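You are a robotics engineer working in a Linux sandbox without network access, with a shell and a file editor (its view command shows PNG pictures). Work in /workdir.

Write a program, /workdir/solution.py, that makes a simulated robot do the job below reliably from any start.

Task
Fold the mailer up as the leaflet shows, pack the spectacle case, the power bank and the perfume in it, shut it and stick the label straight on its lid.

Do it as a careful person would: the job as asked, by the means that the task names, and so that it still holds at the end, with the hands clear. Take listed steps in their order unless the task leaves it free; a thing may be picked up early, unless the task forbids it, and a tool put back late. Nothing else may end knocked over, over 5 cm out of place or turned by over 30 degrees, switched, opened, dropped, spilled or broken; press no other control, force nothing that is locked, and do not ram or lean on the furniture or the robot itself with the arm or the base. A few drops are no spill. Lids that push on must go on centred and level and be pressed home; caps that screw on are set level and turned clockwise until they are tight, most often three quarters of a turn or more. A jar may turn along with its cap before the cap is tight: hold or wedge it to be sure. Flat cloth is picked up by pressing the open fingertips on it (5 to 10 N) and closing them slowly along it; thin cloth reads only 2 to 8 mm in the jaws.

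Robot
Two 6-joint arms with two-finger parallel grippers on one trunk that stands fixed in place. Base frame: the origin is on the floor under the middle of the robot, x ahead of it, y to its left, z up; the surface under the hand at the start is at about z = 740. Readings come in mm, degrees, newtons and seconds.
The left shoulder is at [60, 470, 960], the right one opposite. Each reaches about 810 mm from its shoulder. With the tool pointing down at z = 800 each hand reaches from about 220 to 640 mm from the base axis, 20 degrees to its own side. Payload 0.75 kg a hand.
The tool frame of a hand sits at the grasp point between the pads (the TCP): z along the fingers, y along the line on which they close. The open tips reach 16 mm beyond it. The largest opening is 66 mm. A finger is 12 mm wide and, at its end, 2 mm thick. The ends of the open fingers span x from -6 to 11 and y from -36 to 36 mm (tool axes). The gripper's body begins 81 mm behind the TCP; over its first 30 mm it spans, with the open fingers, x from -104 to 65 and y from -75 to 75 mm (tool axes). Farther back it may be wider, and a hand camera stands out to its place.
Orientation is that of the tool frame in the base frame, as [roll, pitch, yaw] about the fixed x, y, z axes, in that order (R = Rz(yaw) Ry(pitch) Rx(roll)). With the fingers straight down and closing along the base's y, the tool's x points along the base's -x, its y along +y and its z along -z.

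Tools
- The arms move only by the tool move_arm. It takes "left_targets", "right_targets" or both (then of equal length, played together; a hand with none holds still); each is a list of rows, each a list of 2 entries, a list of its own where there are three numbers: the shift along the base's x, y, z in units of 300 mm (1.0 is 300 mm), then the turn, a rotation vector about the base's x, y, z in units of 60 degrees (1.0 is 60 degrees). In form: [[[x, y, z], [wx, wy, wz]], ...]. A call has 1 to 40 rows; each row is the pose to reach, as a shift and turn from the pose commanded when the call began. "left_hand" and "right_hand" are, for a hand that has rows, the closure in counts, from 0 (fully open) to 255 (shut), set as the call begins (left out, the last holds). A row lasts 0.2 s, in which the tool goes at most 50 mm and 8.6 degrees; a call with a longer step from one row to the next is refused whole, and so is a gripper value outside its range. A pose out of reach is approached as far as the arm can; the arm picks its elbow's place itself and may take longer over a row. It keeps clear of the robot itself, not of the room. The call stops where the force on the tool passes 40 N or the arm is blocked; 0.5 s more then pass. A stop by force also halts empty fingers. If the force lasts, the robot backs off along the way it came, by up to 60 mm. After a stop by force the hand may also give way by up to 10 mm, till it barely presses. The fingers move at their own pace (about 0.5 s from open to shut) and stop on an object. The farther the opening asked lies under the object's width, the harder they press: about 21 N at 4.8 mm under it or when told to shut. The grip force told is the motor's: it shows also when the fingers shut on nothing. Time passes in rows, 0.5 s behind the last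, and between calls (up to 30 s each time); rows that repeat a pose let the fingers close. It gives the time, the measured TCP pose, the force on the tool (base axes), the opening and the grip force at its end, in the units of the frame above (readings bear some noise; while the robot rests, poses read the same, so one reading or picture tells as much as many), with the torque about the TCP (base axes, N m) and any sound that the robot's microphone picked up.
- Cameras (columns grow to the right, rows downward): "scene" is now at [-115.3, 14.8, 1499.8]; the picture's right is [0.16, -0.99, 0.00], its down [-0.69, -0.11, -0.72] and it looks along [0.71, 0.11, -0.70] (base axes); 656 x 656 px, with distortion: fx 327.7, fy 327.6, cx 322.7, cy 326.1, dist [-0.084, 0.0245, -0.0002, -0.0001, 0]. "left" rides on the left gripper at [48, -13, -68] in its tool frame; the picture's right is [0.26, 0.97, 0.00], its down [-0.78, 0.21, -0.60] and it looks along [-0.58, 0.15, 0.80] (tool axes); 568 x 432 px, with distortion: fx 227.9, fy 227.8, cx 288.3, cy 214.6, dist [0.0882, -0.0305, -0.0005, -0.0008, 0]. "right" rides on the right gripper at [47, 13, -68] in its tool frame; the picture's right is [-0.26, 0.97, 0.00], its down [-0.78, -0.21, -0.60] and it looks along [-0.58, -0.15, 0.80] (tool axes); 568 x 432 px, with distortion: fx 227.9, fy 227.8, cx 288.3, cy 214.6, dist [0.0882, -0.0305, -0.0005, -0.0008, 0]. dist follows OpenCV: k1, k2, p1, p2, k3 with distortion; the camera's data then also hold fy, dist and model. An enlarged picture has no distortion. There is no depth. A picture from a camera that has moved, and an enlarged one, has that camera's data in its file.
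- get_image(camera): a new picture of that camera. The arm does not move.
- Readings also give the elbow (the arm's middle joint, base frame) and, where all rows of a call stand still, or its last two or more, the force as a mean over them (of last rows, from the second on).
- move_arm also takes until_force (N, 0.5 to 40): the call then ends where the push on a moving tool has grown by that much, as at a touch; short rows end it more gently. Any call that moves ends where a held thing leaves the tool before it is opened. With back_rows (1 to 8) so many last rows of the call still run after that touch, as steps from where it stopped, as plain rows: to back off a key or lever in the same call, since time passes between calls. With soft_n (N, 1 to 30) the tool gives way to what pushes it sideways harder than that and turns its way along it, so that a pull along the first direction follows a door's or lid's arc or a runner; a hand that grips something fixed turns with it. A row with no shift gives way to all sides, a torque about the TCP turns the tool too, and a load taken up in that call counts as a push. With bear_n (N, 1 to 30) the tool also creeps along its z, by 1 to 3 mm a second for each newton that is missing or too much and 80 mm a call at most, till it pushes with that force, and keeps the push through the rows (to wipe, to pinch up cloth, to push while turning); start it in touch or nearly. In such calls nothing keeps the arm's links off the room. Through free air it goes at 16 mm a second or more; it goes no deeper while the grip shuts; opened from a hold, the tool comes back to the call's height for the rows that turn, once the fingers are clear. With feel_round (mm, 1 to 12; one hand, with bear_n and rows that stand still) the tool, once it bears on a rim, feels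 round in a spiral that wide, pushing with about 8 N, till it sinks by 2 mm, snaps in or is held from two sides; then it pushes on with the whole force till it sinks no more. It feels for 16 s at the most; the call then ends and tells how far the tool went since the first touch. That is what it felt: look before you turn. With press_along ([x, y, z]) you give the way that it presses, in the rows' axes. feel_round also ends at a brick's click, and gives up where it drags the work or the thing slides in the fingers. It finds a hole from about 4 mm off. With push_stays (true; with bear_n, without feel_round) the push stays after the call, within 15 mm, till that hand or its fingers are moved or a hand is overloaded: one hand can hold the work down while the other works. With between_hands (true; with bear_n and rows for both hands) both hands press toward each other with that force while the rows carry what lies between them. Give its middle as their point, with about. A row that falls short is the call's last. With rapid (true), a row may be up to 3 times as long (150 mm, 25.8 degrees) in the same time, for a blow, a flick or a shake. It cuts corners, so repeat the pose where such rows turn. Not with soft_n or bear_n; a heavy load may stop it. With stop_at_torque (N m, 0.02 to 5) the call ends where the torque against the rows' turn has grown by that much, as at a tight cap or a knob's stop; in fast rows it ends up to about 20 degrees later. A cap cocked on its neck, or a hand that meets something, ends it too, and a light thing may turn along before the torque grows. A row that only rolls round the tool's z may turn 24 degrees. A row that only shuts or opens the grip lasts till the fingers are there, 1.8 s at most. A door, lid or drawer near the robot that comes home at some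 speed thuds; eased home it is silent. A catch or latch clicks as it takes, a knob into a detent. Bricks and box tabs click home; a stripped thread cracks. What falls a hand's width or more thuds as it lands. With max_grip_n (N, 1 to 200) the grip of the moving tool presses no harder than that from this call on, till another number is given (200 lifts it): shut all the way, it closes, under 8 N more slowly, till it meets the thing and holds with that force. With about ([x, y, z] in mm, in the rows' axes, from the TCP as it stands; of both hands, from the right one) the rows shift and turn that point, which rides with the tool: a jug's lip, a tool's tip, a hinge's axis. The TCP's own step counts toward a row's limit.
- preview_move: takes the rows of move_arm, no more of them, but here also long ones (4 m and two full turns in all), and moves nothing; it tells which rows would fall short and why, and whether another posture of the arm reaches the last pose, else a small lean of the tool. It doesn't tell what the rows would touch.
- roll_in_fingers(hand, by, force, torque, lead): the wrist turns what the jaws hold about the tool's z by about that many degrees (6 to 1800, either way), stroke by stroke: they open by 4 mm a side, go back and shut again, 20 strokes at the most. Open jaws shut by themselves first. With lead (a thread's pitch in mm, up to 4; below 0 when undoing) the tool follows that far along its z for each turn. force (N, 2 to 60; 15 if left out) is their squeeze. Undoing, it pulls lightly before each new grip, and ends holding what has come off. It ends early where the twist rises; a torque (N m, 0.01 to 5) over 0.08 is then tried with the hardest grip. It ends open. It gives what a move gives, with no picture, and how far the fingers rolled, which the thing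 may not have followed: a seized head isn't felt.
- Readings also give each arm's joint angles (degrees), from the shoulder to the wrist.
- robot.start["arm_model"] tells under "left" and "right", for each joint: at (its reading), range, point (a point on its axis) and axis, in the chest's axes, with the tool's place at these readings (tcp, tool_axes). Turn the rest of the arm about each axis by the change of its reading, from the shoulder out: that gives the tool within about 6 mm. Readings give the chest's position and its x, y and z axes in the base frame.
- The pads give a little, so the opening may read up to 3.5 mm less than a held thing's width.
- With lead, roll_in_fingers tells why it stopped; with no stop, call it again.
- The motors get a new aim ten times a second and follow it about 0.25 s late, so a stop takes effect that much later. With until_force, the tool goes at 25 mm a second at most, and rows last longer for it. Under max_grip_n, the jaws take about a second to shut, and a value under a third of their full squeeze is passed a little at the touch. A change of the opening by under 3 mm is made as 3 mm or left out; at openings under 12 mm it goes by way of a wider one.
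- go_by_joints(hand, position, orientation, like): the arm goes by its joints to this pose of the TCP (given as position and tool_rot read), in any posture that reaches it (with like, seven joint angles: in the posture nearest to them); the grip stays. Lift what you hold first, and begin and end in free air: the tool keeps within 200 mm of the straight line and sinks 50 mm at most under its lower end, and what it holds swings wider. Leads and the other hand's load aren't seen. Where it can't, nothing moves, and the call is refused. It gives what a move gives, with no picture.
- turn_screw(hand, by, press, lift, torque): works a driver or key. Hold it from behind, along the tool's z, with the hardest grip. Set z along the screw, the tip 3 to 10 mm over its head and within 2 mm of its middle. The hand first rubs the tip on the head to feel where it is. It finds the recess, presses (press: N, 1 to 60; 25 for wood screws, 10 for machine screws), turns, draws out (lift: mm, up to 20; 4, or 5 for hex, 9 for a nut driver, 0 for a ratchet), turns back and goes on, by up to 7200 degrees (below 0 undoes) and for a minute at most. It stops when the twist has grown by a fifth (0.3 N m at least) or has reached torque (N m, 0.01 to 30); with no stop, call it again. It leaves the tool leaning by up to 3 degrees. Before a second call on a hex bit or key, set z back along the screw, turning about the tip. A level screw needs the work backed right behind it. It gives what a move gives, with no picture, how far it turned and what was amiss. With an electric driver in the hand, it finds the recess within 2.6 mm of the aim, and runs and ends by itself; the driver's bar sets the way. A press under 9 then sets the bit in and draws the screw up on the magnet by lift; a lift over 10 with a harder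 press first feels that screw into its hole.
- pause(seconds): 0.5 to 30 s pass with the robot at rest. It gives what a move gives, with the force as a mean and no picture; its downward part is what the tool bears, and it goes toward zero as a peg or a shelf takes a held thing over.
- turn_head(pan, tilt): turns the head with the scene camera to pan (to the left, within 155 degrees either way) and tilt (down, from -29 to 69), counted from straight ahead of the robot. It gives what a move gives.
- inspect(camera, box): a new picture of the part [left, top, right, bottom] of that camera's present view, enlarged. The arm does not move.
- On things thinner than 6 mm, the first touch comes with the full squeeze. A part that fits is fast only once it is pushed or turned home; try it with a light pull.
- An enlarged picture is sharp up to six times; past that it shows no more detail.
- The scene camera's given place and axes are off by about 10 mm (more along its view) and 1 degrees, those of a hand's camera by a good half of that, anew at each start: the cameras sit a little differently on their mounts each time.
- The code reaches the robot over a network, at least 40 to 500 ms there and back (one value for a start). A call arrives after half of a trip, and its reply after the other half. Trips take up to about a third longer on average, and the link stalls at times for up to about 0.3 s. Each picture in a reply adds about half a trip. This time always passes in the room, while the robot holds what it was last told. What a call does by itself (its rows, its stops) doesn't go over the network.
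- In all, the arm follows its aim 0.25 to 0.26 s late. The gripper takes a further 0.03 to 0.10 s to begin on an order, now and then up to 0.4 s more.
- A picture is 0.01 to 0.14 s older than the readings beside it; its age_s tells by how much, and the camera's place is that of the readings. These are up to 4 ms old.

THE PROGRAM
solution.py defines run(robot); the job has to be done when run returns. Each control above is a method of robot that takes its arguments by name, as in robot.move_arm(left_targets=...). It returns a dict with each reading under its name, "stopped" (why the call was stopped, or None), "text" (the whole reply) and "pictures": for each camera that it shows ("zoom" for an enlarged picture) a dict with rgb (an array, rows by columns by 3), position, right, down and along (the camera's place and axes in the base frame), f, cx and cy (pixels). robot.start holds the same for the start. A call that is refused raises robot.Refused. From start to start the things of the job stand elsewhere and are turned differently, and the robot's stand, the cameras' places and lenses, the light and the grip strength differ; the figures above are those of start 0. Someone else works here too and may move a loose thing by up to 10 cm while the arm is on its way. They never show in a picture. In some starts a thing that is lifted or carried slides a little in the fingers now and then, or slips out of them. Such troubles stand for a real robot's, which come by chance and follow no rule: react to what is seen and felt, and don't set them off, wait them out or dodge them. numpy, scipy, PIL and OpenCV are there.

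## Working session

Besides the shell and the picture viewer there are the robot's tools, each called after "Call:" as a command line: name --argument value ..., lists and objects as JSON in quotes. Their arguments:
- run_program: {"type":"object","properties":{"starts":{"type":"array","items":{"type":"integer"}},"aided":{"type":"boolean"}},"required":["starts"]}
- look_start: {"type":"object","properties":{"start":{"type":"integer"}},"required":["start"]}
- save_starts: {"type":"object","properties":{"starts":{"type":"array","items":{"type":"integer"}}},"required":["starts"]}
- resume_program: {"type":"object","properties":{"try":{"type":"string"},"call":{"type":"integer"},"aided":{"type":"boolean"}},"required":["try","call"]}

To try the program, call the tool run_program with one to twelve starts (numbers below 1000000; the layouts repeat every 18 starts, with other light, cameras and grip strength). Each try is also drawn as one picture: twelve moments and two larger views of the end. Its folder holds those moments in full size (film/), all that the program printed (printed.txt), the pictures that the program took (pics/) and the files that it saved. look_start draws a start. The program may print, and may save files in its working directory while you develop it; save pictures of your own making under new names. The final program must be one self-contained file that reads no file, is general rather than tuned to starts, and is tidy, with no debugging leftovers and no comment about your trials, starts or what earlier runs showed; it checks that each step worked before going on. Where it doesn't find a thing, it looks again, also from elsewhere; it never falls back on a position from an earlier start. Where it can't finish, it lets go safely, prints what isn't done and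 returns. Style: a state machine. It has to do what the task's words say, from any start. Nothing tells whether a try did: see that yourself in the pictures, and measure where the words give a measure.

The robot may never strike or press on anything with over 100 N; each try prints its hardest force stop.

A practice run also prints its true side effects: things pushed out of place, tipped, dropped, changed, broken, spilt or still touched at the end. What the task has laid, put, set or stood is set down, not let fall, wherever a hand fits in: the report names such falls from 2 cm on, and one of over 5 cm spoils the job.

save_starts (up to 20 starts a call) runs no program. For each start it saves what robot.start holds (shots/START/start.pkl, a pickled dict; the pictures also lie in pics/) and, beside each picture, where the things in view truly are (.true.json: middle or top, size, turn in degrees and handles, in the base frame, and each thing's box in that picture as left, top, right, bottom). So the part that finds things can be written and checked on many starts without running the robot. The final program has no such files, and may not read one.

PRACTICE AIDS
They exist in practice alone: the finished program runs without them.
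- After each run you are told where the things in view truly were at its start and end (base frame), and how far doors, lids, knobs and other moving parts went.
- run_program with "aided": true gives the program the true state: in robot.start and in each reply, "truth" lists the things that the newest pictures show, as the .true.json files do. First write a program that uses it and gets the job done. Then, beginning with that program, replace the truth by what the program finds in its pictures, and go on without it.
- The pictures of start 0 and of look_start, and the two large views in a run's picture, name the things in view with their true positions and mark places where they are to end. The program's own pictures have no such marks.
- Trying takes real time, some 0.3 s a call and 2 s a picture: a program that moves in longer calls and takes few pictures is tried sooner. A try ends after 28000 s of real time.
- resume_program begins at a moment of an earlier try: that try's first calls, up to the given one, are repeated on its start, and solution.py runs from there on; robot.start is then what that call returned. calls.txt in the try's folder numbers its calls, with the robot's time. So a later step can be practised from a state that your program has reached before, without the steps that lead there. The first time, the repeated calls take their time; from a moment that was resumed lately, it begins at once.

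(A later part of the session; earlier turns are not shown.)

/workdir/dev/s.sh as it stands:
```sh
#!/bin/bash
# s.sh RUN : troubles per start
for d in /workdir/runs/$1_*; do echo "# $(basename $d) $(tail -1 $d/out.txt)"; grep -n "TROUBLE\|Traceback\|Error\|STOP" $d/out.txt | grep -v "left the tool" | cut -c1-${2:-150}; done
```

Call:
run_program --starts '[4,9,10,12,13,17]' --aided true

```text
start 4: the program ran to its end; ended at 1147 s after 686 calls; force stops 0; side effects: none; picture: runs/079_start4/film.png
truly, at the start (base frame, mm): mailer middle [301.0, 92.0, 741.0], turned -123.0 degrees; spectacle case middle [262.0, 385.0, 753.0], turned -46.0 degrees; mailer inside top [304.0, 90.0, 743.0], turned -123.0 degrees; power bank middle [494.0, 305.0, 750.0], turned 157.0 degrees; perfume middle [409.0, 396.0, 753.0], turned 144.0 degrees; label middle [434.0, -290.0, 815.0], turned -127.0 degrees; mailer right back ear middle [310.0, -58.0, 741.0], turned to 0.0 degrees (shut 90.0, open 0.0); mailer right outer wall middle [230.0, -17.0, 741.0], turned to -0.0 degrees (shut 90.0, open 0.0); mailer right wall top middle [211.0, -47.0, 741.0], turned to 0.0 degrees (shut 90.0, open 0.0); mailer back wall middle [377.0, 43.0, 741.0], turned to -0.0 degrees (shut 90.0, open 0.0); mailer right inner wall middle [193.0, -76.0, 741.0], turned to 0.0 degrees (shut 90.0, open 0.0); mailer right lid wing middle [392.0, -98.0, 741.0], turned to 0.0 degrees (shut 90.0, open 0.0); mailer front wall middle [225.0, 141.0, 741.0], turned to 0.0 degrees (shut 90.0, open 0.0); mailer lid middle [452.0, -5.0, 741.0], turned to -0.0 degrees (shut 90.0, open 0.0); mailer left back ear middle [441.0, 145.0, 741.0], turned to 0.0 degrees (shut 90.0, open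 0.0); mailer left outer wall middle [371.0, 201.0, 741.0], turned to -0.0 degrees (shut 90.0, open 0.0)
truly, at the end (base frame, mm): mailer middle [393.0, 23.0, 741.0], turned -90.0 degrees; label middle [386.0, 6.0, 804.0], turned -88.0 degrees; label feeder middle [474.0, -320.0, 777.0], turned -128.0 degrees; mailer left wall top middle [393.0, 119.0, 805.0], turned to 81.7 degrees (shut 90.0, open 0.0); mailer left outer wall middle [393.0, 122.0, 773.0], turned to 89.6 degrees (shut 90.0, open 0.0); mailer left inner wall middle [393.0, 115.0, 774.0], turned to 97.6 degrees (shut 90.0, open 0.0); facecloth middle [303.0, 784.0, 761.0], its own corners [[317.0, 780.0, 742.0], [295.0, 687.0, 743.0], [257.0, 658.0, 744.0], [269.0, 916.0, 743.0]], 29% lying open; mailer left lid wing middle [394.0, 109.0, 779.0], turned to 92.6 degrees (shut 90.0, open 0.0)
truly, parts that move: mailer right back ear turns from 90 (shut) to 0 (open) degrees: 0 at the start, -2.7 to 154.4 on the way, 89.5 at the end; mailer right outer wall turns from 90 (shut) to 0 (open) degrees: -0 at the start, -2.1 to 90.4 on the way, 89.6 at the end; mailer right wall top turns from 90 (shut) to 0 (open) degrees: 0 at the start, 0 to 99.7 on the way, 82.7 at the end; mailer back wall turns from 90 (shut) to 0 (open) degrees: -0 at the start, -0 to 99.9 on the way, 90.8 at the end; mailer right inner wall turns from 90 (shut) to 0 (open) degrees: 0 at the start, 0 to 106.1 on the way, 96.6 at the end; mailer right lid wing turns from 90 (shut) to 0 (open) degrees: 0 at the start, 0 to 172 on the way, 92.5 at the end; mailer front wall turns from 90 (shut) to 0 (open) degrees: 0 at the start, 0 to 161.4 on the way, 89.4 at the end; mailer lid turns from 90 (shut) to 0 (open) degrees: -0 at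 the start, -0 to 91.5 on the way, 91.5 at the end
The mailer is folded, packed, shut and labelled.

start 9: the program ran to its end; ended at 1057 s after 680 calls; force stops 0; side effects: none; picture: runs/079_start9/film.png
truly, at the start (base frame, mm): mailer middle [306.0, 65.0, 741.0], turned -69.0 degrees; spectacle case middle [258.0, 424.0, 753.0], turned 137.0 degrees; mailer inside top [310.0, 67.0, 743.0], turned -69.0 degrees; power bank middle [503.0, 293.0, 750.0], turned -141.0 degrees; perfume middle [396.0, 396.0, 753.0], turned -116.0 degrees; label middle [423.0, -341.0, 815.0], turned -122.0 degrees; mailer right outer wall middle [354.0, -56.0, 741.0], turned to -0.0 degrees (shut 90.0, open 0.0); mailer right wall top middle [366.0, -88.0, 741.0], turned to 0.0 degrees (shut 90.0, open 0.0); mailer right back ear middle [434.0, -15.0, 741.0], turned to 0.0 degrees (shut 90.0, open 0.0); mailer right inner wall middle [379.0, -120.0, 741.0], turned to 0.0 degrees (shut 90.0, open 0.0); mailer right front ear middle [268.0, -80.0, 741.0], turned to -0.0 degrees (shut 90.0, open 0.0); mailer back wall middle [391.0, 98.0, 741.0], turned to -0.0 degrees (shut 90.0, open 0.0); mailer front wall middle [222.0, 32.0, 741.0], turned to 0.0 degrees (shut 90.0, open 0.0); mailer right lid wing middle [514.0, 28.0, 741.0], turned to 0.0 degrees (shut 90.0, open 0.0); mailer lid middle [474.0, 130.0, 741.0], turned to -0.0 degrees (shut 90.0, open 0.0); mailer left outer wall middle [259.0, 186.0, 741.0], turned to -0.0 degrees (shut 90.0, open 0.0)
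truly, at the end (base frame, mm): mailer middle [375.0, 19.0, 741.0], turned -91.0 degrees; label middle [374.0, 1.0, 804.0], turned -88.0 degrees; label feeder middle [465.0, -368.0, 777.0], turned -122.0 degrees; facecloth middle [303.0, 734.0, 761.0], its own corners [[317.0, 730.0, 742.0], [295.0, 637.0, 743.0], [257.0, 608.0, 744.0], [269.0, 866.0, 743.0]], 29% lying open; mailer left wall top middle [378.0, 115.0, 805.0], turned to 83.2 degrees (shut 90.0, open 0.0); mailer left outer wall middle [378.0, 118.0, 773.0], turned to 89.6 degrees (shut 90.0, open 0.0); mailer left inner wall middle [378.0, 111.0, 774.0], turned to 96.1 degrees (shut 90.0, open 0.0); mailer left lid wing middle [378.0, 106.0, 779.0], turned to 91.4 degrees (shut 90.0, open 0.0); mailer right wall top middle [373.0, -76.0, 805.0], turned to 79.7 degrees (shut 90.0, open 0.0); basket middle [505.0, 685.0, 756.0], turned -90.0 degrees
truly, parts that move: mailer right outer wall turns from 90 (shut) to 0 (open) degrees: -0 at the start, -5.2 to 90.4 on the way, 89.6 at the end; mailer right wall top turns from 90 (shut) to 0 (open) degrees: 0 at the start, -0.5 to 99.7 on the way, 79.7 at the end; mailer right back ear turns from 90 (shut) to 0 (open) degrees: 0 at the start, -0.8 to 169.1 on the way, 89.5 at the end; mailer right inner wall turns from 90 (shut) to 0 (open) degrees: 0 at the start, 0 to 109.9 on the way, 99.5 at the end; mailer right front ear turns from 90 (shut) to 0 (open) degrees: -0 at the start, -78.9 to 159.9 on the way, 89.5 at the end; mailer back wall turns from 90 (shut) to 0 (open) degrees: -0 at the start, -0 to 98.7 on the way, 90.8 at the end; mailer front wall turns from 90 (shut) to 0 (open) degrees: 0 at the start, 0 to 161.7 on the way, 89.4 at the end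; mailer right lid wing turns from 90 (shut) to 0 (open) degrees: 0 at the start, 0 to 172 on the way, 93.1 at the end
The mailer is folded, packed, shut and labelled.

start 10: the program ran to its end; ended at 520 s after 347 calls; force stops 1, the hardest at 40 N; side effects: none; picture: runs/079_start10/film.png
truly, at the start (base frame, mm): mailer middle [291.0, 51.0, 741.0], turned -63.0 degrees; spectacle case middle [265.0, 437.0, 753.0], turned -57.0 degrees; mailer inside top [295.0, 52.0, 743.0], turned -63.0 degrees; power bank middle [524.0, 357.0, 750.0], turned 55.0 degrees; perfume middle [383.0, 372.0, 753.0], turned -74.0 degrees; label middle [314.0, -356.0, 815.0], turned -76.0 degrees; mailer front wall middle [210.0, 10.0, 741.0], turned to 0.0 degrees (shut 90.0, open 0.0); mailer right front ear middle [265.0, -98.0, 741.0], turned to -0.0 degrees (shut 90.0, open 0.0); mailer right outer wall middle [349.0, -66.0, 741.0], turned to -0.0 degrees (shut 90.0, open 0.0); mailer right wall top middle [365.0, -97.0, 741.0], turned to 0.0 degrees (shut 90.0, open 0.0); mailer back wall middle [372.0, 91.0, 741.0], turned to -0.0 degrees (shut 90.0, open 0.0); mailer right back ear middle [425.0, -18.0, 741.0], turned to 0.0 degrees (shut 90.0, open 0.0); mailer right inner wall middle [380.0, -128.0, 741.0], turned to 0.0 degrees (shut 90.0, open 0.0); mailer left outer wall middle [233.0, 167.0, 741.0], turned to -0.0 degrees (shut 90.0, open 0.0); mailer left back ear middle [317.0, 199.0, 741.0], turned to 0.0 degrees (shut 90.0, open 0.0); mailer left wall top middle [218.0, 198.0, 741.0], turned to 0.0 degrees (shut 90.0, open 0.0)
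truly, at the end (base frame, mm): mailer middle [384.0, -8.0, 741.0], turned -105.0 degrees; spectacle case middle [265.0, 437.0, 753.0], turned -57.0 degrees; mailer inside top [388.0, -9.0, 743.0], turned -105.0 degrees; power bank middle [524.0, 357.0, 750.0], turned 55.0 degrees; perfume middle [383.0, 372.0, 753.0], turned -74.0 degrees; label middle [314.0, -356.0, 815.0], turned -76.0 degrees; label feeder middle [363.0, -344.0, 777.0], turned -76.0 degrees; mailer right inner wall middle [331.0, -200.0, 743.0], turned to -0.0 degrees (shut 90.0, open 0.0); mailer right lid wing middle [492.0, -152.0, 828.0], turned to 0.1 degrees (shut 90.0, open 0.0); mailer left wall top middle [420.0, 125.0, 795.0], turned to 31.9 degrees (shut 90.0, open 0.0); mailer right wall top middle [340.0, -167.0, 742.0], turned to 0.2 degrees (shut 90.0, open 0.0); mailer left inner wall middle [414.0, 101.0, 816.0], turned to 61.1 degrees (shut 90.0, open 0.0); mailer right back ear middle [419.0, -119.0, 781.0], turned to 84.4 degrees (shut 90.0, open 0.0); mailer right outer wall middle [349.0, -133.0, 742.0], turned to 0.6 degrees (shut 90.0, open 0.0); mailer left outer wall middle [415.0, 106.0, 766.0], turned to 51.8 degrees (shut 90.0, open 0.0); mailer left front ear middle [378.0, 93.0, 771.0], turned to 87.8 degrees (shut 90.0, open 0.0)
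truly, parts that move: mailer front wall turns from 90 (shut) to 0 (open) degrees: 0 at the start, 0 to 161.9 on the way, 91.2 at the end; mailer right front ear turns from 90 (shut) to 0 (open) degrees: -0 at the start, -78.9 to 160.7 on the way, 84.9 at the end; mailer right outer wall turns from 90 (shut) to 0 (open) degrees: -0 at the start, -0 to 1.3 on the way, 0.6 at the end; mailer right wall top turns from 90 (shut) to 0 (open) degrees: 0 at the start, 0 to 0.3 on the way, 0.2 at the end; mailer back wall turns from 90 (shut) to 0 (open) degrees: -0 at the start, -0 to 95.2 on the way, 42.1 at the end; mailer right back ear turns from 90 (shut) to 0 (open) degrees: 0 at the start, -2.8 to 161.6 on the way, 84.4 at the end; mailer right inner wall turns from 90 (shut) to 0 (open) degrees: 0 at the start, 0 to 0 on the way, -0 at the end; mailer left outer wall turns from 90 (shut) to 0 (open) degrees: -0 at the start, -0 to 91.1 on the way, 51.8 at the end
Stopped, as the mailer does not look as it should. Not done: roll the left wall, raise the right flap, roll the right wall, place the mailer, pack the power bank, pack the perfume, pack the spectacle case, fold the left wing, fold the right wing, fold the tuck, shut the lid, peel the label, lay the label, press the label on.

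start 12: the program ran to its end; ended at 1131 s after 731 calls; force stops 0; side effects: none; picture: runs/079_start12/film.png
truly, at the start (base frame, mm): mailer middle [276.0, -5.0, 741.0], turned -111.0 degrees; spectacle case middle [269.0, 399.0, 753.0], turned 73.0 degrees; mailer inside top [279.0, -7.0, 743.0], turned -111.0 degrees; power bank middle [377.0, 296.0, 750.0], turned -68.0 degrees; perfume middle [478.0, 317.0, 753.0], turned 19.0 degrees; label middle [338.0, -317.0, 815.0], turned -95.0 degrees; mailer back wall middle [360.0, -38.0, 741.0], turned to -0.0 degrees (shut 90.0, open 0.0); mailer front wall middle [192.0, 27.0, 741.0], turned to 0.0 degrees (shut 90.0, open 0.0); mailer left outer wall middle [323.0, 116.0, 741.0], turned to -0.0 degrees (shut 90.0, open 0.0); mailer right outer wall middle [228.0, -127.0, 741.0], turned to -0.0 degrees (shut 90.0, open 0.0); mailer left back ear middle [403.0, 75.0, 741.0], turned to 0.0 degrees (shut 90.0, open 0.0); mailer left front ear middle [236.0, 140.0, 741.0], turned to -0.0 degrees (shut 90.0, open 0.0); mailer right back ear middle [315.0, -151.0, 741.0], turned to 0.0 degrees (shut 90.0, open 0.0); mailer left wall top middle [335.0, 148.0, 741.0], turned to 0.0 degrees (shut 90.0, open 0.0); mailer left inner wall middle [348.0, 180.0, 741.0], turned to 0.0 degrees (shut 90.0, open 0.0); mailer lid middle [443.0, -71.0, 741.0], turned to -0.0 degrees (shut 90.0, open 0.0)
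truly, at the end (base frame, mm): mailer middle [383.0, 14.0, 741.0], turned -92.0 degrees; label middle [381.0, -4.0, 804.0], turned -90.0 degrees; label feeder middle [387.0, -321.0, 777.0], turned -95.0 degrees; facecloth middle [303.0, 734.0, 761.0], its own corners [[317.0, 730.0, 742.0], [295.0, 637.0, 743.0], [257.0, 608.0, 744.0], [269.0, 866.0, 743.0]], 29% lying open; mailer left wall top middle [387.0, 109.0, 805.0], turned to 79.2 degrees (shut 90.0, open 0.0); mailer left outer wall middle [387.0, 112.0, 773.0], turned to 89.7 degrees (shut 90.0, open 0.0); mailer left inner wall middle [387.0, 105.0, 775.0], turned to 100.0 degrees (shut 90.0, open 0.0); mailer left lid wing middle [388.0, 100.0, 779.0], turned to 91.9 degrees (shut 90.0, open 0.0); basket middle [505.0, 685.0, 756.0], turned -90.0 degrees; mailer right wall top middle [379.0, -81.0, 805.0], turned to 80.3 degrees (shut 90.0, open 0.0)
truly, parts that move: mailer back wall turns from 90 (shut) to 0 (open) degrees: -0 at the start, -0 to 99.6 on the way, 90.8 at the end; mailer front wall turns from 90 (shut) to 0 (open) degrees: 0 at the start, 0 to 161.5 on the way, 89.4 at the end; mailer left outer wall turns from 90 (shut) to 0 (open) degrees: -0 at the start, -0 to 90.5 on the way, 89.7 at the end; mailer right outer wall turns from 90 (shut) to 0 (open) degrees: -0 at the start, -5.3 to 90.4 on the way, 89.6 at the end; mailer left back ear turns from 90 (shut) to 0 (open) degrees: 0 at the start, 0 to 172 on the way, 89.5 at the end; mailer left front ear turns from 90 (shut) to 0 (open) degrees: -0 at the start, -78.9 to 158.9 on the way, 89.5 at the end; mailer right back ear turns from 90 (shut) to 0 (open) degrees: 0 at the start, 0 to 155 on the way, 89.5 at the end; mailer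 left wall top turns from 90 (shut) to 0 (open) degrees: 0 at the start, 0 to 93.7 on the way, 79.2 at the end
The mailer is folded, packed, shut and labelled.

start 13: the program ran to its end; ended at 1096 s after 674 calls; force stops 0; side effects: none; picture: runs/079_start13/film.png
truly, at the start (base frame, mm): mailer middle [326.0, -34.0, 741.0], turned -72.0 degrees; spectacle case middle [337.0, 348.0, 753.0], turned 132.0 degrees; mailer inside top [330.0, -32.0, 743.0], turned -72.0 degrees; power bank middle [473.0, 287.0, 750.0], turned -10.0 degrees; perfume middle [461.0, 374.0, 753.0], turned 42.0 degrees; label middle [500.0, -374.0, 815.0], turned -80.0 degrees; mailer left back ear middle [373.0, 110.0, 741.0], turned to 0.0 degrees (shut 90.0, open 0.0); mailer left inner wall middle [263.0, 155.0, 741.0], turned to 0.0 degrees (shut 90.0, open 0.0); mailer left wall top middle [274.0, 123.0, 741.0], turned to 0.0 degrees (shut 90.0, open 0.0); mailer left lid wing middle [462.0, 128.0, 741.0], turned to 0.0 degrees (shut 90.0, open 0.0); mailer left outer wall middle [285.0, 90.0, 741.0], turned to -0.0 degrees (shut 90.0, open 0.0); mailer right outer wall middle [368.0, -157.0, 741.0], turned to -0.0 degrees (shut 90.0, open 0.0); mailer back wall middle [413.0, -5.0, 741.0], turned to -0.0 degrees (shut 90.0, open 0.0); mailer front wall middle [241.0, -62.0, 741.0], turned to 0.0 degrees (shut 90.0, open 0.0); mailer right back ear middle [449.0, -120.0, 741.0], turned to 0.0 degrees (shut 90.0, open 0.0); mailer right wall top middle [379.0, -190.0, 741.0], turned to 0.0 degrees (shut 90.0, open 0.0)
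truly, at the end (base frame, mm): mailer middle [376.0, 17.0, 741.0], turned -91.0 degrees; label middle [379.0, -2.0, 804.0], turned -89.0 degrees; label feeder middle [549.0, -365.0, 777.0], turned -80.0 degrees; facecloth middle [353.0, 734.0, 761.0], its own corners [[367.0, 730.0, 742.0], [345.0, 637.0, 743.0], [307.0, 608.0, 744.0], [319.0, 865.0, 743.0]], 29% lying open; mailer left wall top middle [378.0, 113.0, 805.0], turned to 80.3 degrees (shut 90.0, open 0.0); mailer left outer wall middle [378.0, 116.0, 773.0], turned to 89.6 degrees (shut 90.0, open 0.0); mailer left inner wall middle [378.0, 109.0, 775.0], turned to 99.0 degrees (shut 90.0, open 0.0); mailer left lid wing middle [379.0, 103.0, 779.0], turned to 92.4 degrees (shut 90.0, open 0.0)
truly, parts that move: mailer left back ear turns from 90 (shut) to 0 (open) degrees: 0 at the start, -0.1 to 162.3 on the way, 89.5 at the end; mailer left inner wall turns from 90 (shut) to 0 (open) degrees: 0 at the start, 0 to 109.9 on the way, 99 at the end; mailer left wall top turns from 90 (shut) to 0 (open) degrees: 0 at the start, 0 to 95.3 on the way, 80.3 at the end; mailer left lid wing turns from 90 (shut) to 0 (open) degrees: 0 at the start, 0 to 172 on the way, 92.4 at the end; mailer left outer wall turns from 90 (shut) to 0 (open) degrees: -0 at the start, -0 to 90.5 on the way, 89.6 at the end; mailer right outer wall turns from 90 (shut) to 0 (open) degrees: -0 at the start, -5.6 to 90.4 on the way, 89.6 at the end; mailer back wall turns from 90 (shut) to 0 (open) degrees: -0 at the start, -0 to 99.6 on the way, 90.8 at the end; mailer front wall turns from 90 (shut) to 0 (open) degrees: 0 at the start, 0 to 161.5 on the way, 89.4 at the end
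The mailer is folded, packed, shut and labelled.

start 17: the program ran to its end; ended at 648 s after 401 calls; force stops 0; side effects: none; picture: runs/079_start17/film.png
truly, at the start (base frame, mm): mailer middle [318.0, -25.0, 741.0], turned -108.0 degrees; spectacle case middle [269.0, 387.0, 753.0], turned 93.0 degrees; mailer inside top [322.0, -26.0, 743.0], turned -108.0 degrees; power bank middle [475.0, 303.0, 750.0], turned -125.0 degrees; perfume middle [416.0, 458.0, 753.0], turned -27.0 degrees; label middle [471.0, -312.0, 815.0], turned -54.0 degrees; mailer front wall middle [233.0, 3.0, 741.0], turned to 0.0 degrees (shut 90.0, open 0.0); mailer left front ear middle [272.0, 118.0, 741.0], turned to -0.0 degrees (shut 90.0, open 0.0); mailer left outer wall middle [359.0, 98.0, 741.0], turned to -0.0 degrees (shut 90.0, open 0.0); mailer back wall middle [404.0, -54.0, 741.0], turned to -0.0 degrees (shut 90.0, open 0.0); mailer right front ear middle [196.0, -112.0, 741.0], turned to -0.0 degrees (shut 90.0, open 0.0); mailer right outer wall middle [278.0, -149.0, 741.0], turned to -0.0 degrees (shut 90.0, open 0.0); mailer left wall top middle [370.0, 131.0, 741.0], turned to 0.0 degrees (shut 90.0, open 0.0); mailer left back ear middle [441.0, 62.0, 741.0], turned to 0.0 degrees (shut 90.0, open 0.0); mailer right wall top middle [267.0, -182.0, 741.0], turned to 0.0 degrees (shut 90.0, open 0.0); mailer right back ear middle [365.0, -168.0, 741.0], turned to 0.0 degrees (shut 90.0, open 0.0)
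truly, at the end (base frame, mm): mailer middle [383.0, -23.0, 742.0], turned -107.0 degrees; spectacle case middle [269.0, 387.0, 753.0], turned 93.0 degrees; mailer inside top [386.0, -24.0, 743.0], turned -107.0 degrees; power bank middle [475.0, 303.0, 750.0], turned -125.0 degrees; perfume middle [416.0, 458.0, 753.0], turned -27.0 degrees; label middle [471.0, -312.0, 815.0], turned -54.0 degrees; mailer right inner wall middle [323.0, -213.0, 742.0], turned to -0.1 degrees (shut 90.0, open 0.0); label feeder middle [512.0, -283.0, 777.0], turned -54.0 degrees; mailer right lid wing middle [493.0, -173.0, 821.0], turned to 1.1 degrees (shut 90.0, open 0.0); mailer right wall top middle [333.0, -180.0, 742.0], turned to 0.2 degrees (shut 90.0, open 0.0); mailer right back ear middle [413.0, -135.0, 781.0], turned to 83.4 degrees (shut 90.0, open 0.0); mailer left wall top middle [424.0, 109.0, 794.0], turned to 22.5 degrees (shut 90.0, open 0.0); mailer right outer wall middle [344.0, -147.0, 742.0], turned to -0.0 degrees (shut 90.0, open 0.0); mailer left inner wall middle [416.0, 83.0, 808.0], turned to 84.9 degrees (shut 90.0, open 0.0); mailer right front ear middle [323.0, -105.0, 771.0], turned to 86.9 degrees (shut 90.0, open 0.0); mailer left outer wall middle [418.0, 90.0, 766.0], turned to 51.3 degrees (shut 90.0, open 0.0)
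truly, parts that move: mailer front wall turns from 90 (shut) to 0 (open) degrees: 0 at the start, 0 to 161.6 on the way, 91.3 at the end; mailer left front ear turns from 90 (shut) to 0 (open) degrees: -0 at the start, -78.9 to 160.7 on the way, 87.9 at the end; mailer left outer wall turns from 90 (shut) to 0 (open) degrees: -0 at the start, -0 to 91.3 on the way, 51.3 at the end; mailer back wall turns from 90 (shut) to 0 (open) degrees: -0 at the start, -0 to 101.2 on the way, 44.4 at the end; mailer right front ear turns from 90 (shut) to 0 (open) degrees: -0 at the start, -78.9 to 159.5 on the way, 86.9 at the end; mailer right outer wall turns from 90 (shut) to 0 (open) degrees: -0 at the start, -0 to 1 on the way, -0 at the end; mailer left wall top turns from 90 (shut) to 0 (open) degrees: 0 at the start, -15.4 to 86.3 on the way, 22.5 at the end; mailer left back ear turns from 90 (shut) to 0 (open) degrees: 0 at the start, 0 to 172 on the way, 89.5 at the end
Stopped, as the left wall's tabs do not click. Not done: roll the left wall, raise the right flap, roll the right wall, place the mailer, pack the power bank, pack the perfume, pack the spectacle case, fold the left wing, fold the right wing, fold the tuck, shut the lid, peel the label, lay the label, press the label on.
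```

```bash
cd /workdir/dev && ./s.sh 079 && cat w.sh && wc -l *.py | tail -80
```

```text
# 079_start10 real 815 robot 520.0 calls 347
99:   STOP 326 stopped in row 1 (left hand): the force on the tool passed its limit at 40 N (the readings are from after the stop); the commanded pose
100:TROUBLE roll the left wall: stopped in row 1 (left hand): the force on the tool passed its limit at 40 N (the readings are from after the stop); t
104:TROUBLE roll the left wall: the mailer does not look as it should
# 079_start12 real 1795 robot 1131.0 calls 731
# 079_start13 real 1722 robot 1095.3 calls 674
# 079_start17 real 1068 robot 648.0 calls 401
117:TROUBLE roll the left wall: the left wall's tabs do not click
146:TROUBLE roll the left wall: the left wall's tabs do not click
# 079_start4 real 1809 robot 1146.7 calls 686
# 079_start9 real 1717 robot 1057.1 calls 680
#!/bin/bash
# w.sh RUN START from to
sed -n "$3,$4p" /workdir/runs/$1_start$2/out.txt | grep -v "## checkpoint" | cut -c1-${5:-230}
    11 e29.py
    31 e3.py
     9 e30.py
    29 e31.py
    29 e32.py
    11 e33.py
    31 e4.py
    27 e5.py
    27 e6.py
    18 e7.py
    23 e8.py
    19 e9.py
     2 ed.py
   384 fold.py
   163 fold_v1.py
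   105 goods.py
    57 hand.py
   267 job.py
   117 job0.py
   211 label.py
    15 lib.py
   113 lib0.py
    26 main.py
    31 model.py
    31 model_v1.py
    39 opt.py
     7 ov.py
   186 pack.py
   238 see.py
   165 shape.py
   113 shut.py
    83 shut_v1.py
    97 shut_v2.py
    34 t1.py
     7 t10.py
    11 t11.py
     7 t12.py
    14 t13.py
    14 t14.py
    10 t15.py
    22 t16.py
    19 t17.py
    19 t18.py
    11 t19.py
    15 t2.py
    13 t20.py
    15 t21.py
    23 t22.py
     9 t23.py
     9 t24.py
    12 t25.py
    34 t26.py
    32 t27.py
    14 t28.py
    21 t29.py
     7 t3.py
    28 t30.py
     5 t31.py
    21 t32.py
    16 t33.py
     7 t34.py
     8 t35.py
    14 t36.py
     4 t37.py
    20 t38.py
    10 t39.py
    31 t4.py
     8 t40.py
    10 t41.py
    12 t42.py
    15 t43.py
    18 t44.py
    27 t5.py
    23 t6.py
    38 t7.py
    33 t8.py
    31 t9.py
    24 v.py
    41 vis0.py
  4578 total
```

```bash
cd /workdir/dev && cat core.py hand.py
```

```text
"""Folds the mailer, packs it, shuts it and labels it."""
import re
from collections import Counter, namedtuple
from contextlib import suppress
from functools import partial
from itertools import product, takewhile

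import cv2
import numpy as np
from scipy.ndimage import map_coordinates
from scipy.optimize import least_squares
from scipy.spatial.transform import Rotation

HANDS = ("left", "right")
SIDE = {"left": 1, "right": -1}
OTHER = {"left": "right", "right": "left"}
TABLE = 740.0
UP = np.array([0.0, 0.0, 1.0])
DOWN = np.diag([-1.0, 1.0, -1.0])
OPEN, SHUT = 66.0, 0.0
TRIES = 3


class Trouble(Exception):
    """A step did not work."""


class Halt(Trouble):
    """A move was stopped or fell short."""


def require(condition, complaint):
    if not condition:
        raise Trouble(complaint)


# ---------------------------------------------------------------- geometry

def vec(*values):
    return np.array(values, float)


def unit(v):
    v = np.asarray(v, float)
    return v / np.linalg.norm(v)


def rot(v):
    """Rotation matrix of a rotation vector in degrees."""
    return cv2.Rodrigues(np.radians(np.asarray(v, float)))[0]


def rotvec(R):
    return np.degrees(Rotation.from_matrix(R).as_rotvec())


def Rx(a):
    c, s = np.cos(np.radians(a)), np.sin(np.radians(a))
    return np.array([[1, 0, 0], [0, c, -s], [0, s, c]])


def Ry(a):
    c, s = np.cos(np.radians(a)), np.sin(np.radians(a))
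    return np.array([[c, 0, s], [0, 1, 0], [-s, 0, c]])


def Rz(a):
    c, s = np.cos(np.radians(a)), np.sin(np.radians(a))
    return np.array([[c, -s, 0], [s, c, 0], [0, 0, 1]])


def wrap(a, period=360.0):
    return (a + period / 2) % period - period / 2


def leaning(heading, lean, roll=0.0):
    """Tool axes with the fingers leaning from straight down toward a heading; at roll 0 the jaws are level."""
    return Rz(heading) @ Ry(-lean) @ DOWN @ Rz(roll)


def axes(along, closing):
    """Tool axes from the way that the fingers point and the way of the tool's y."""
    z = unit(along)
    y = unit(closing - z * (closing @ z))
    return np.column_stack([np.cross(y, z), y, z])


# ---------------------------------------------------------------- arms

UPPER_ARM, FOREARM, HAND_LENGTH = vec(59.55, 0, 300), 300.0, 199.75
JOINT_RANGE = np.array([[-175, 175], [-104, 70], [2, 178], [-175, 175], [-105, 126], [-175, 175]], float)
JOINT_LAG = vec(0.1, 0.7, 0.4, 0.2, 0.2, 0.22)       # degrees by which a moving joint trails its command
JOINT_GIVE = vec(0.8, 0.215, 0.27, 0.5, 0.27, 1.0)   # degrees by which it gives for each N m
TIP = vec(0, 0, 16)
Row = namedtuple("Row", "aim q way push command")


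def shoulder(hand):
    return vec(60, 470 * SIDE[hand], 960)


def links(hand, q):
    """Elbow, wrist, TCP and tool axes of the ideal arm."""
    s = -SIDE[hand]
    upper = Rz(s * q[0]) @ Ry(q[1])
    fore = upper @ Ry(q[2])
    tool = fore @ Rz(s * q[3]) @ Ry(q[4]) @ Rz(s * q[5])
    elbow = shoulder(hand) + upper @ UPPER_ARM
    wrist = elbow + fore[:, 2] * FOREARM
    return elbow, wrist, wrist + tool[:, 2] * HAND_LENGTH, tool


def solve_joints(hand, p, R, like=None):
    """Joint angles of the ideal arm for a TCP pose, or None where it is too far."""
    s = -SIDE[hand]
    w = p - R[:, 2] * HAND_LENGTH - shoulder(hand)
    out, far, upper = np.hypot(w[0], w[1]), np.linalg.norm(w), np.linalg.norm(UPPER_ARM)
    if not 60 < far < upper + FOREARM:
        return None
    lift = np.arctan2(out, w[2]) - np.arccos((upper ** 2 + far ** 2 - FOREARM ** 2) / (2 * upper * far))
    fore = np.degrees(np.arctan2(out - upper * np.sin(lift), w[2] - upper * np.cos(lift)))
    turn = np.degrees(np.arctan2(w[1], w[0]))
    pitch = np.degrees(lift - np.arctan2(UPPER_ARM[0], UPPER_ARM[2]))
    M = (Rz(turn) @ Ry(fore)).T @ R
    a, b, c = np.degrees([np.arctan2(M[1, 2], M[0, 2]), np.arccos(np.clip(M[2, 2], -1, 1)),
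                          np.arctan2(M[2, 1], -M[2, 0])])
    both = [wrap(vec(s * turn, pitch, fore - pitch, s * (a + flip), b * (1 - flip / 90), s * (c + flip)))
            for flip in (0, 180)]
    return both[0] if like is None else min(both, key=lambda q: np.abs(q - like).sum())


def joint_loads(hand, q, push):
    """Torques (N m) about the joints from the arm's weight, and those that make the fingertips exert a force."""
    elbow, wrist, p, R = links(hand, q)
    s, root = -SIDE[hand], shoulder(hand)
    base = Rz(s * q[0])
    axis = np.array([s * UP, base[:, 1], base[:, 1], s * unit(wrist - elbow),
                     (base @ Ry(q[1] + q[2]) @ Rz(s * q[3]))[:, 1], s * R[:, 2]])
    origin = np.array([root, root, elbow, wrist, wrist, wrist])
    masses = ((0.8, root + 0.7 * (elbow - root), 2), (0.75, elbow + 0.55 * (wrist - elbow), 3),
              (0.75, wrist + R @ vec(-8, 0, 95), 6))
    weight = sum(-9.81e-3 * kg * np.cross(axis, at - origin)[:, 2] * (np.arange(6) < joints) for kg, at, joints in masses)
    return weight, np.cross(axis, p + R @ TIP - origin) @ push / 1000


class Arm:
    """One arm's readings, its commanded pose and the errors that lie between its readings and the truth."""

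    def __init__(self, hand):
        self.hand = hand
        self.errors = np.zeros(17)      # joint zeros (6), shoulder shift (3) and tilt (2), camera shift (3) and turn (3)
        self.way = np.zeros(6)          # the way that each joint went last, -1 to 1
        self.sag = vec(0, 0.17, 0.17, 0.7, 0.6, 0)      # degrees by which a joint sinks for each N m of weight
        self.trim = np.zeros(3)
        self.push = np.zeros(3)         # the force that the fingertips are told to exert
        self.opening = OPEN
        self.read = self.q = self.force = self.gap = self.commanded = self.aim = self.aim_q = None

    def take(self, reply):
        R = Rotation.from_euler("xyz", reply[self.hand + "_tool_rot"], degrees=True).as_matrix()
        self.read = np.array(reply[self.hand + "_position"], float), R
        told = np.delete(np.array(reply[self.hand + "_joint angles"], float), 2)
        exact = solve_joints(self.hand, *self.read, like=told)
        self.q = exact if exact is not None and np.abs(exact - told).max() < 0.4 else told
        self.force = np.array(reply[self.hand + "_force"], float)
        self.gap = reply[self.hand + "_finger_gap"]

    def pose(self, q=None, errors=None):
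        """The true TCP pose at these readings."""
        e = self.errors if errors is None else errors
        p, R = links(self.hand, (self.q if q is None else q) + e[:6])[2:]
        tilt, root = rot([e[9], e[10], 0]), shoulder(self.hand)
        return root + e[6:9] + tilt @ (p - root), tilt @ R

    def point(self, offset=TIP):
        p, R = self.pose()
        return p + R @ offset

    def readings_for(self, p, R, like=None):
        """The joint readings at which the TCP truly has this pose, or None."""
        e, root = self.errors, shoulder(self.hand)
        tilt = rot([e[9], e[10], 0])
        q = solve_joints(self.hand, root + tilt.T @ (p - e[6:9] - root), tilt.T @ R, like)
        return None if q is None else q - e[:6]

    def command_for(self, q, way, push):
        """The pose to command so that the joints come to these readings."""
        weight, load = joint_loads(self.hand, q, push)
        return links(self.hand, q + way * JOINT_LAG - weight * self.sag + load * JOINT_GIVE)[2:]

    def row(self):
        return Row(self.aim, self.aim_q, self.way, self.push, self.commanded)

    def row_after(self, last, aim, push):
        q = self.readings_for(aim[0] + self.trim, aim[1], last.q)
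        if q is None or np.abs(q - last.q).max() > 60 or (np.abs(q - JOINT_RANGE.mean(1)) > np.ptp(JOINT_RANGE, axis=1) / 2 - 2).any():
            raise Trouble(f"the {self.hand} hand does not reach")
        strain = joint_loads(self.hand, q, push - last.push)[1] * JOINT_GIVE
        way = np.clip(last.way + (q - last.q + strain) / 0.25, -1, 1)
        return Row(aim, q, way, push, self.command_for(q, way, push))

    def start_over(self):
        """Aims at where the tool is, as the robot does after a stop."""
        self.commanded, self.aim, self.aim_q = self.read, self.pose(), self.q
        self.way, self.trim, self.push = np.zeros(6), np.zeros(3), np.zeros(3)

    def learn_sag(self):
        """After a move through free air, learns from where the shoulder and the elbow came to rest."""
        weight = joint_loads(self.hand, self.q, np.zeros(3))[0]
        for joint in (1, 2):
            if abs(self.way[joint]) == 1 and weight[joint] > 2:
                self.sag[joint] += 0.3 * np.clip((self.q - self.aim_q)[joint] / weight[joint], -0.2, 0.2)

    def room(self, p, R):
        """How many degrees the joints keep from their ends and from a straight wrist or elbow."""
        q = self.readings_for(p, R)
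        if q is None:
            return -99.0
        return min((q - JOINT_RANGE[:, 0]).min(), (JOINT_RANGE[:, 1] - q).min(), q[4] - 8, q[2] - 18, 168 - q[2])


def span(a, b, step, turn):
    """How many steps of these sizes lie between two poses."""
    return max(np.linalg.norm(b[0] - a[0]) / step, np.linalg.norm(rotvec(b[1] @ a[1].T)) / turn)


def between(a, b, t, pivot=np.zeros(3)):
    """A pose between two, with a point of the tool on a straight line."""
    return pose_at((a[0] + a[1] @ pivot) * (1 - t) + (b[0] + b[1] @ pivot) * t, rot(rotvec(b[1] @ a[1].T) * t) @ a[1], pivot)


def pose_at(point, R, offset=TIP):
    """The TCP pose that puts a point of the tool at a place."""
    return np.asarray(point, float) - R @ offset, R


def raised(pose, height):
    return vec(*pose[0][:2], max(pose[0][2], height)), pose[1]


class Rig:
    """The robot, moved in true poses."""

    def __init__(self, robot):
        self.robot = robot
        self.arms = {hand: Arm(hand) for hand in HANDS}
        self.scene_error = np.zeros(6)
        self.scene = None
        self.clicks = 0
        self.reply = self.take(robot.start)

    def take(self, reply):
        for arm in self.arms.values():
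            arm.take(reply)
        self.clicks += sum(line.count("click") for line in reply["text"].splitlines() if line.startswith("heard"))
        self.reply = reply
        return reply

    def jump(self, hand, pose):
        """Goes to a pose through free air by the joints, after which the commanded pose is known."""
        arm = self.arms[hand]
        q = arm.readings_for(*pose)
        p, R = arm.command_for(q, np.zeros(6), np.zeros(3))
        angles = Rotation.from_matrix(R).as_euler("xyz", degrees=True)
        self.take(self.robot.go_by_joints(hand=hand, position=p.tolist(), orientation=angles.tolist(),
                                          like=np.insert(q, 2, 0).tolist()))
        arm.commanded, arm.aim, arm.aim_q = (p, R), pose, q
        arm.trim, arm.push, arm.way = np.zeros(3), np.zeros(3), np.zeros(6)

    @staticmethod
    def cut(last, row):
        """A row as so many that none is too long for the robot."""
        parts = int(max(span(last[hand].command, row[hand].command, 48, 8.3) for hand in row)) + 1
        return [{hand: row[hand]._replace(command=between(last[hand].command, row[hand].command, n / parts)) for hand in row}
                for n in range(1, parts + 1)]

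    def rows_for(self, paths, pushes, step, turn, pivot):
        """Cuts the paths into rows; a row gives for each hand the aim, its readings, way and push, and the command."""
        rows = [{hand: self.arms[hand].row() for hand in paths}]
        for k in range(max(len(path) for path in paths.values())):
            start = rows[-1]
            goals = {hand: path[min(k, len(path) - 1)] for hand, path in paths.items()}
            push = {hand: pushes[hand][min(k, len(pushes[hand]) - 1)] for hand in paths}
            count = int(np.ceil(max(max(span(start[hand].aim, goal, step, turn), 1,
                                        np.linalg.norm(push[hand] - start[hand].push) / 3)
                                    for hand, goal in goals.items())))
            for t in np.arange(1, count + 1) / count:
                last = rows[-1]
                rows += self.cut(last, {hand: self.arms[hand].row_after(last[hand], between(start[hand].aim, goal, t, pivot),
                                                                        start[hand].push * (1 - t) + push[hand] * t)
                                        for hand, goal in goals.items()})
        return rows[1:]

    def move(self, paths, step=40.0, turn=7.0, rest=0, grip=None, push=None, pivot=TIP, **options):
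        """Moves hands along lists of true poses; push gives the force that a hand is to exert, or one for each pose."""
        pushes = {hand: np.atleast_2d((push or {}).get(hand, np.zeros(3))) for hand in paths}
        rows = self.rows_for(paths, pushes, step, turn, pivot)
        for hand, gap in (grip or {}).items():
            self.arms[hand].opening = gap
        self.play(rows + rows[-1:] * rest, **options)

    def play(self, rows, carrying=False, **options):
        """Sends rows to the robot. Card that springs out of the fingers ends a call; unless a thing is being carried,
        the rows then go on."""
        while rows:
            count = sum(1 for _ in takewhile(lambda row: all(span(self.arms[hand].commanded, row[hand].command, 1e4, 160) < 1
                                                             for hand in row), rows[:40]))
            call, done, rows = dict(options), rows[:count], rows[count:]
            for hand in done[0]:
                p0, R0 = self.arms[hand].commanded
                call[hand + "_targets"] = [[((p - p0) / 300).tolist(), (rotvec(R @ R0.T) / 60).tolist()]
                                           for p, R in (row[hand].command for row in done)]
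                call[hand + "_hand"] = round(255 * (1 - self.arms[hand].opening / OPEN))
            reply = self.take(self.robot.move_arm(**call))
            for hand, row in done[-1].items():
                arm = self.arms[hand]
                arm.aim, arm.aim_q, arm.way, arm.push, arm.commanded = row
            stop = reply["stopped"] or ("a hand fell short of its way" if "out of reach" in reply["text"] else None)
            if stop and "left the tool" in stop and not carrying:
                rows = self.resumed(done[min(count, int(re.search(r"\d+", stop)[0])) - 1:] + rows)
            elif stop:
                for arm in self.arms.values():
                    arm.start_over()
                raise Halt(stop)

    def resumed(self, rows):
        """The rows that lead both hands from where a stop left them back to these rows."""
        rows = [{hand: row.get(hand, arm.row()) for hand, arm in self.arms.items()} for row in rows]
        for arm in self.arms.values():
            arm.commanded = arm.read
        return self.cut({hand: arm.row() for hand, arm in self.arms.items()}, rows[0]) + rows

    def by_joints(self, hand, pose, start=None):
        """Poses on the way to a pose on which all joints turn evenly."""
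        arm = self.arms[hand]
        first, last = arm.aim_q if start is None else arm.readings_for(*start), arm.readings_for(*pose)
        require(first is not None and last is not None, f"the {hand} hand does not reach")
        count = int(np.abs(last - first).max() / 12) + 1
        return [arm.pose(first + (last - first) * t) for t in np.arange(1, count + 1) / count]

    def over(self, hand, pose, height):
        """Poses on the way by the joints to a pose or above it, all at this height or higher."""
        return [raised(stop, height) for stop in self.by_joints(hand, raised(pose, height))]

    def go(self, hand, *poses, **options):
        for name in ("grip", "push"):
            if name in options:
                options[name] = {hand: options[name]}
        self.move({hand: list(poses)}, **options)

    def shift(self, hand, by, **options):
        p, R = self.arms[hand].aim
        self.go(hand, (p + by, R), **options)

    def grip(self, hand, opening, rest=2, **options):
        self.go(hand, self.arms[hand].aim, grip=opening, rest=rest, **options)

    def miss(self, hand, offset=TIP):
        """By how much a point of the tool falls short of its aim."""
        arm = self.arms[hand]
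        return arm.aim[0] + arm.aim[1] @ offset - arm.point(offset)

    def settle(self, hand, offset=TIP, within=0.8, tries=3):
        """Trims the command in free air till the point is at its aim."""
        arm = self.arms[hand]
        for _ in range(tries):
            miss = self.miss(hand, offset)
            if np.linalg.norm(miss) < within:
                break
            arm.trim = np.clip(arm.trim + 0.6 * miss, -6, 6)
            self.go(hand, arm.aim, rest=1)

    def look(self, camera, at=None, half=None):
        """A picture of a camera; with a point and a half width, an enlarged one of what lies round that point."""
        if at is None:
            view = View(self.robot.get_image(camera=camera)["pictures"][camera])
        else:
            middle = self.scene.project(at)
            size = half * self.scene.focal[0] / ((at - self.scene.pose[0]) @ self.scene.pose[1][:, 2])
            box = np.clip(np.r_[middle - size, middle + size], 0, self.scene.rgb.shape[0]).astype(int)
            view = View(self.robot.inspect(camera=camera, box=box.tolist())["pictures"]["zoom"])
        if camera == "scene":
            view.pose = moved(view.told, self.scene_error)
            if at is None:
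                self.scene = view
        else:
            arm = self.arms[camera]
            p, R = arm.read
            view.hand, view.q, view.gap = camera, arm.q, arm.gap
            view.mount = R.T @ (view.told[0] - p), R.T @ view.told[1]
            view.pose = hand_camera(arm, view.q, view.mount)
        return view


# ---------------------------------------------------------------- a hand at the mailer

FINGER = vec(0, 34, 16)     # the tip of the open gripper's working finger


class Hand:
    """A hand at work on the mailer. It is told everything in the mailer's axes, as if it were the left hand."""

    def __init__(self, job, name):
        self.job, self.name, self.rig, self.arm = job, name, job.rig, job.rig.arms[name]
        self.mirror = MIRROR[name]

    def pose(self, point, R, offset=TIP):
        m, box = self.mirror, self.job.box
        return pose_at(box.at(m * point), box.R @ (m[:, None] * R * m), m * offset)

    def where(self, offset=TIP):
        return self.mirror * self.job.box.local(self.arm.point(self.mirror * offset))

    def miss(self):
        return self.mirror * (self.rig.miss(self.name) @ self.job.box.R)

    def go(self, *stops, offset=TIP, push=(0, 0, 0), braced=0.0, grip=None, **options):
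        """Leads a point of the tool through stops, each a place and the tool's axes. With braced, the other hand
        pushes back with that share of the level push."""
        paths = {self.name: [self.pose(*stop, offset) for stop in stops]}
        pushes = {self.name: self.job.box.way(self.mirror * np.atleast_2d(push))}
        if braced:
            other = self.rig.arms[OTHER[self.name]]
            paths[other.hand] = [other.aim]
            pushes[other.hand] = pushes[self.name] * vec(-braced, -braced, 0) + UP * other.push[2]
        self.rig.move(paths, pivot=self.mirror * offset, push=pushes, grip=None if grip is None else {self.name: grip},
                      **options)

    def travel(self, *stops, offset=TIP, **options):
        """Goes by the joints to the first stop and straight on through the others."""
        poses = [self.pose(*stop, offset) for stop in stops]
        self.rig.go(self.name, *self.rig.by_joints(self.name, poses[0]), *poses[1:], **options)

    def settle(self, offset=TIP):
        self.rig.settle(self.name, self.mirror * offset)

    def rise(self, height, **options):
        self.arm.trim = np.zeros(3)
        self.rig.shift(self.name, UP * max(0.0, TABLE + height - self.arm.aim[0][2]), **options)

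    def hold(self, x, y, R, z=CARD + 1, force=12.0, grip=SHUT):
        """Presses the fingertips on the card."""
        self.travel(((x, y, z + 80), R), ((x, y, z + 7), R), grip=grip)
        self.go(((x, y, z), R), step=4)
        self.go(((x, y, z), R), push=(0, 0, -force))

    def let_go(self, height=90.0):
        self.rig.shift(self.name, UP * 6, step=6)
        self.rise(height)
```

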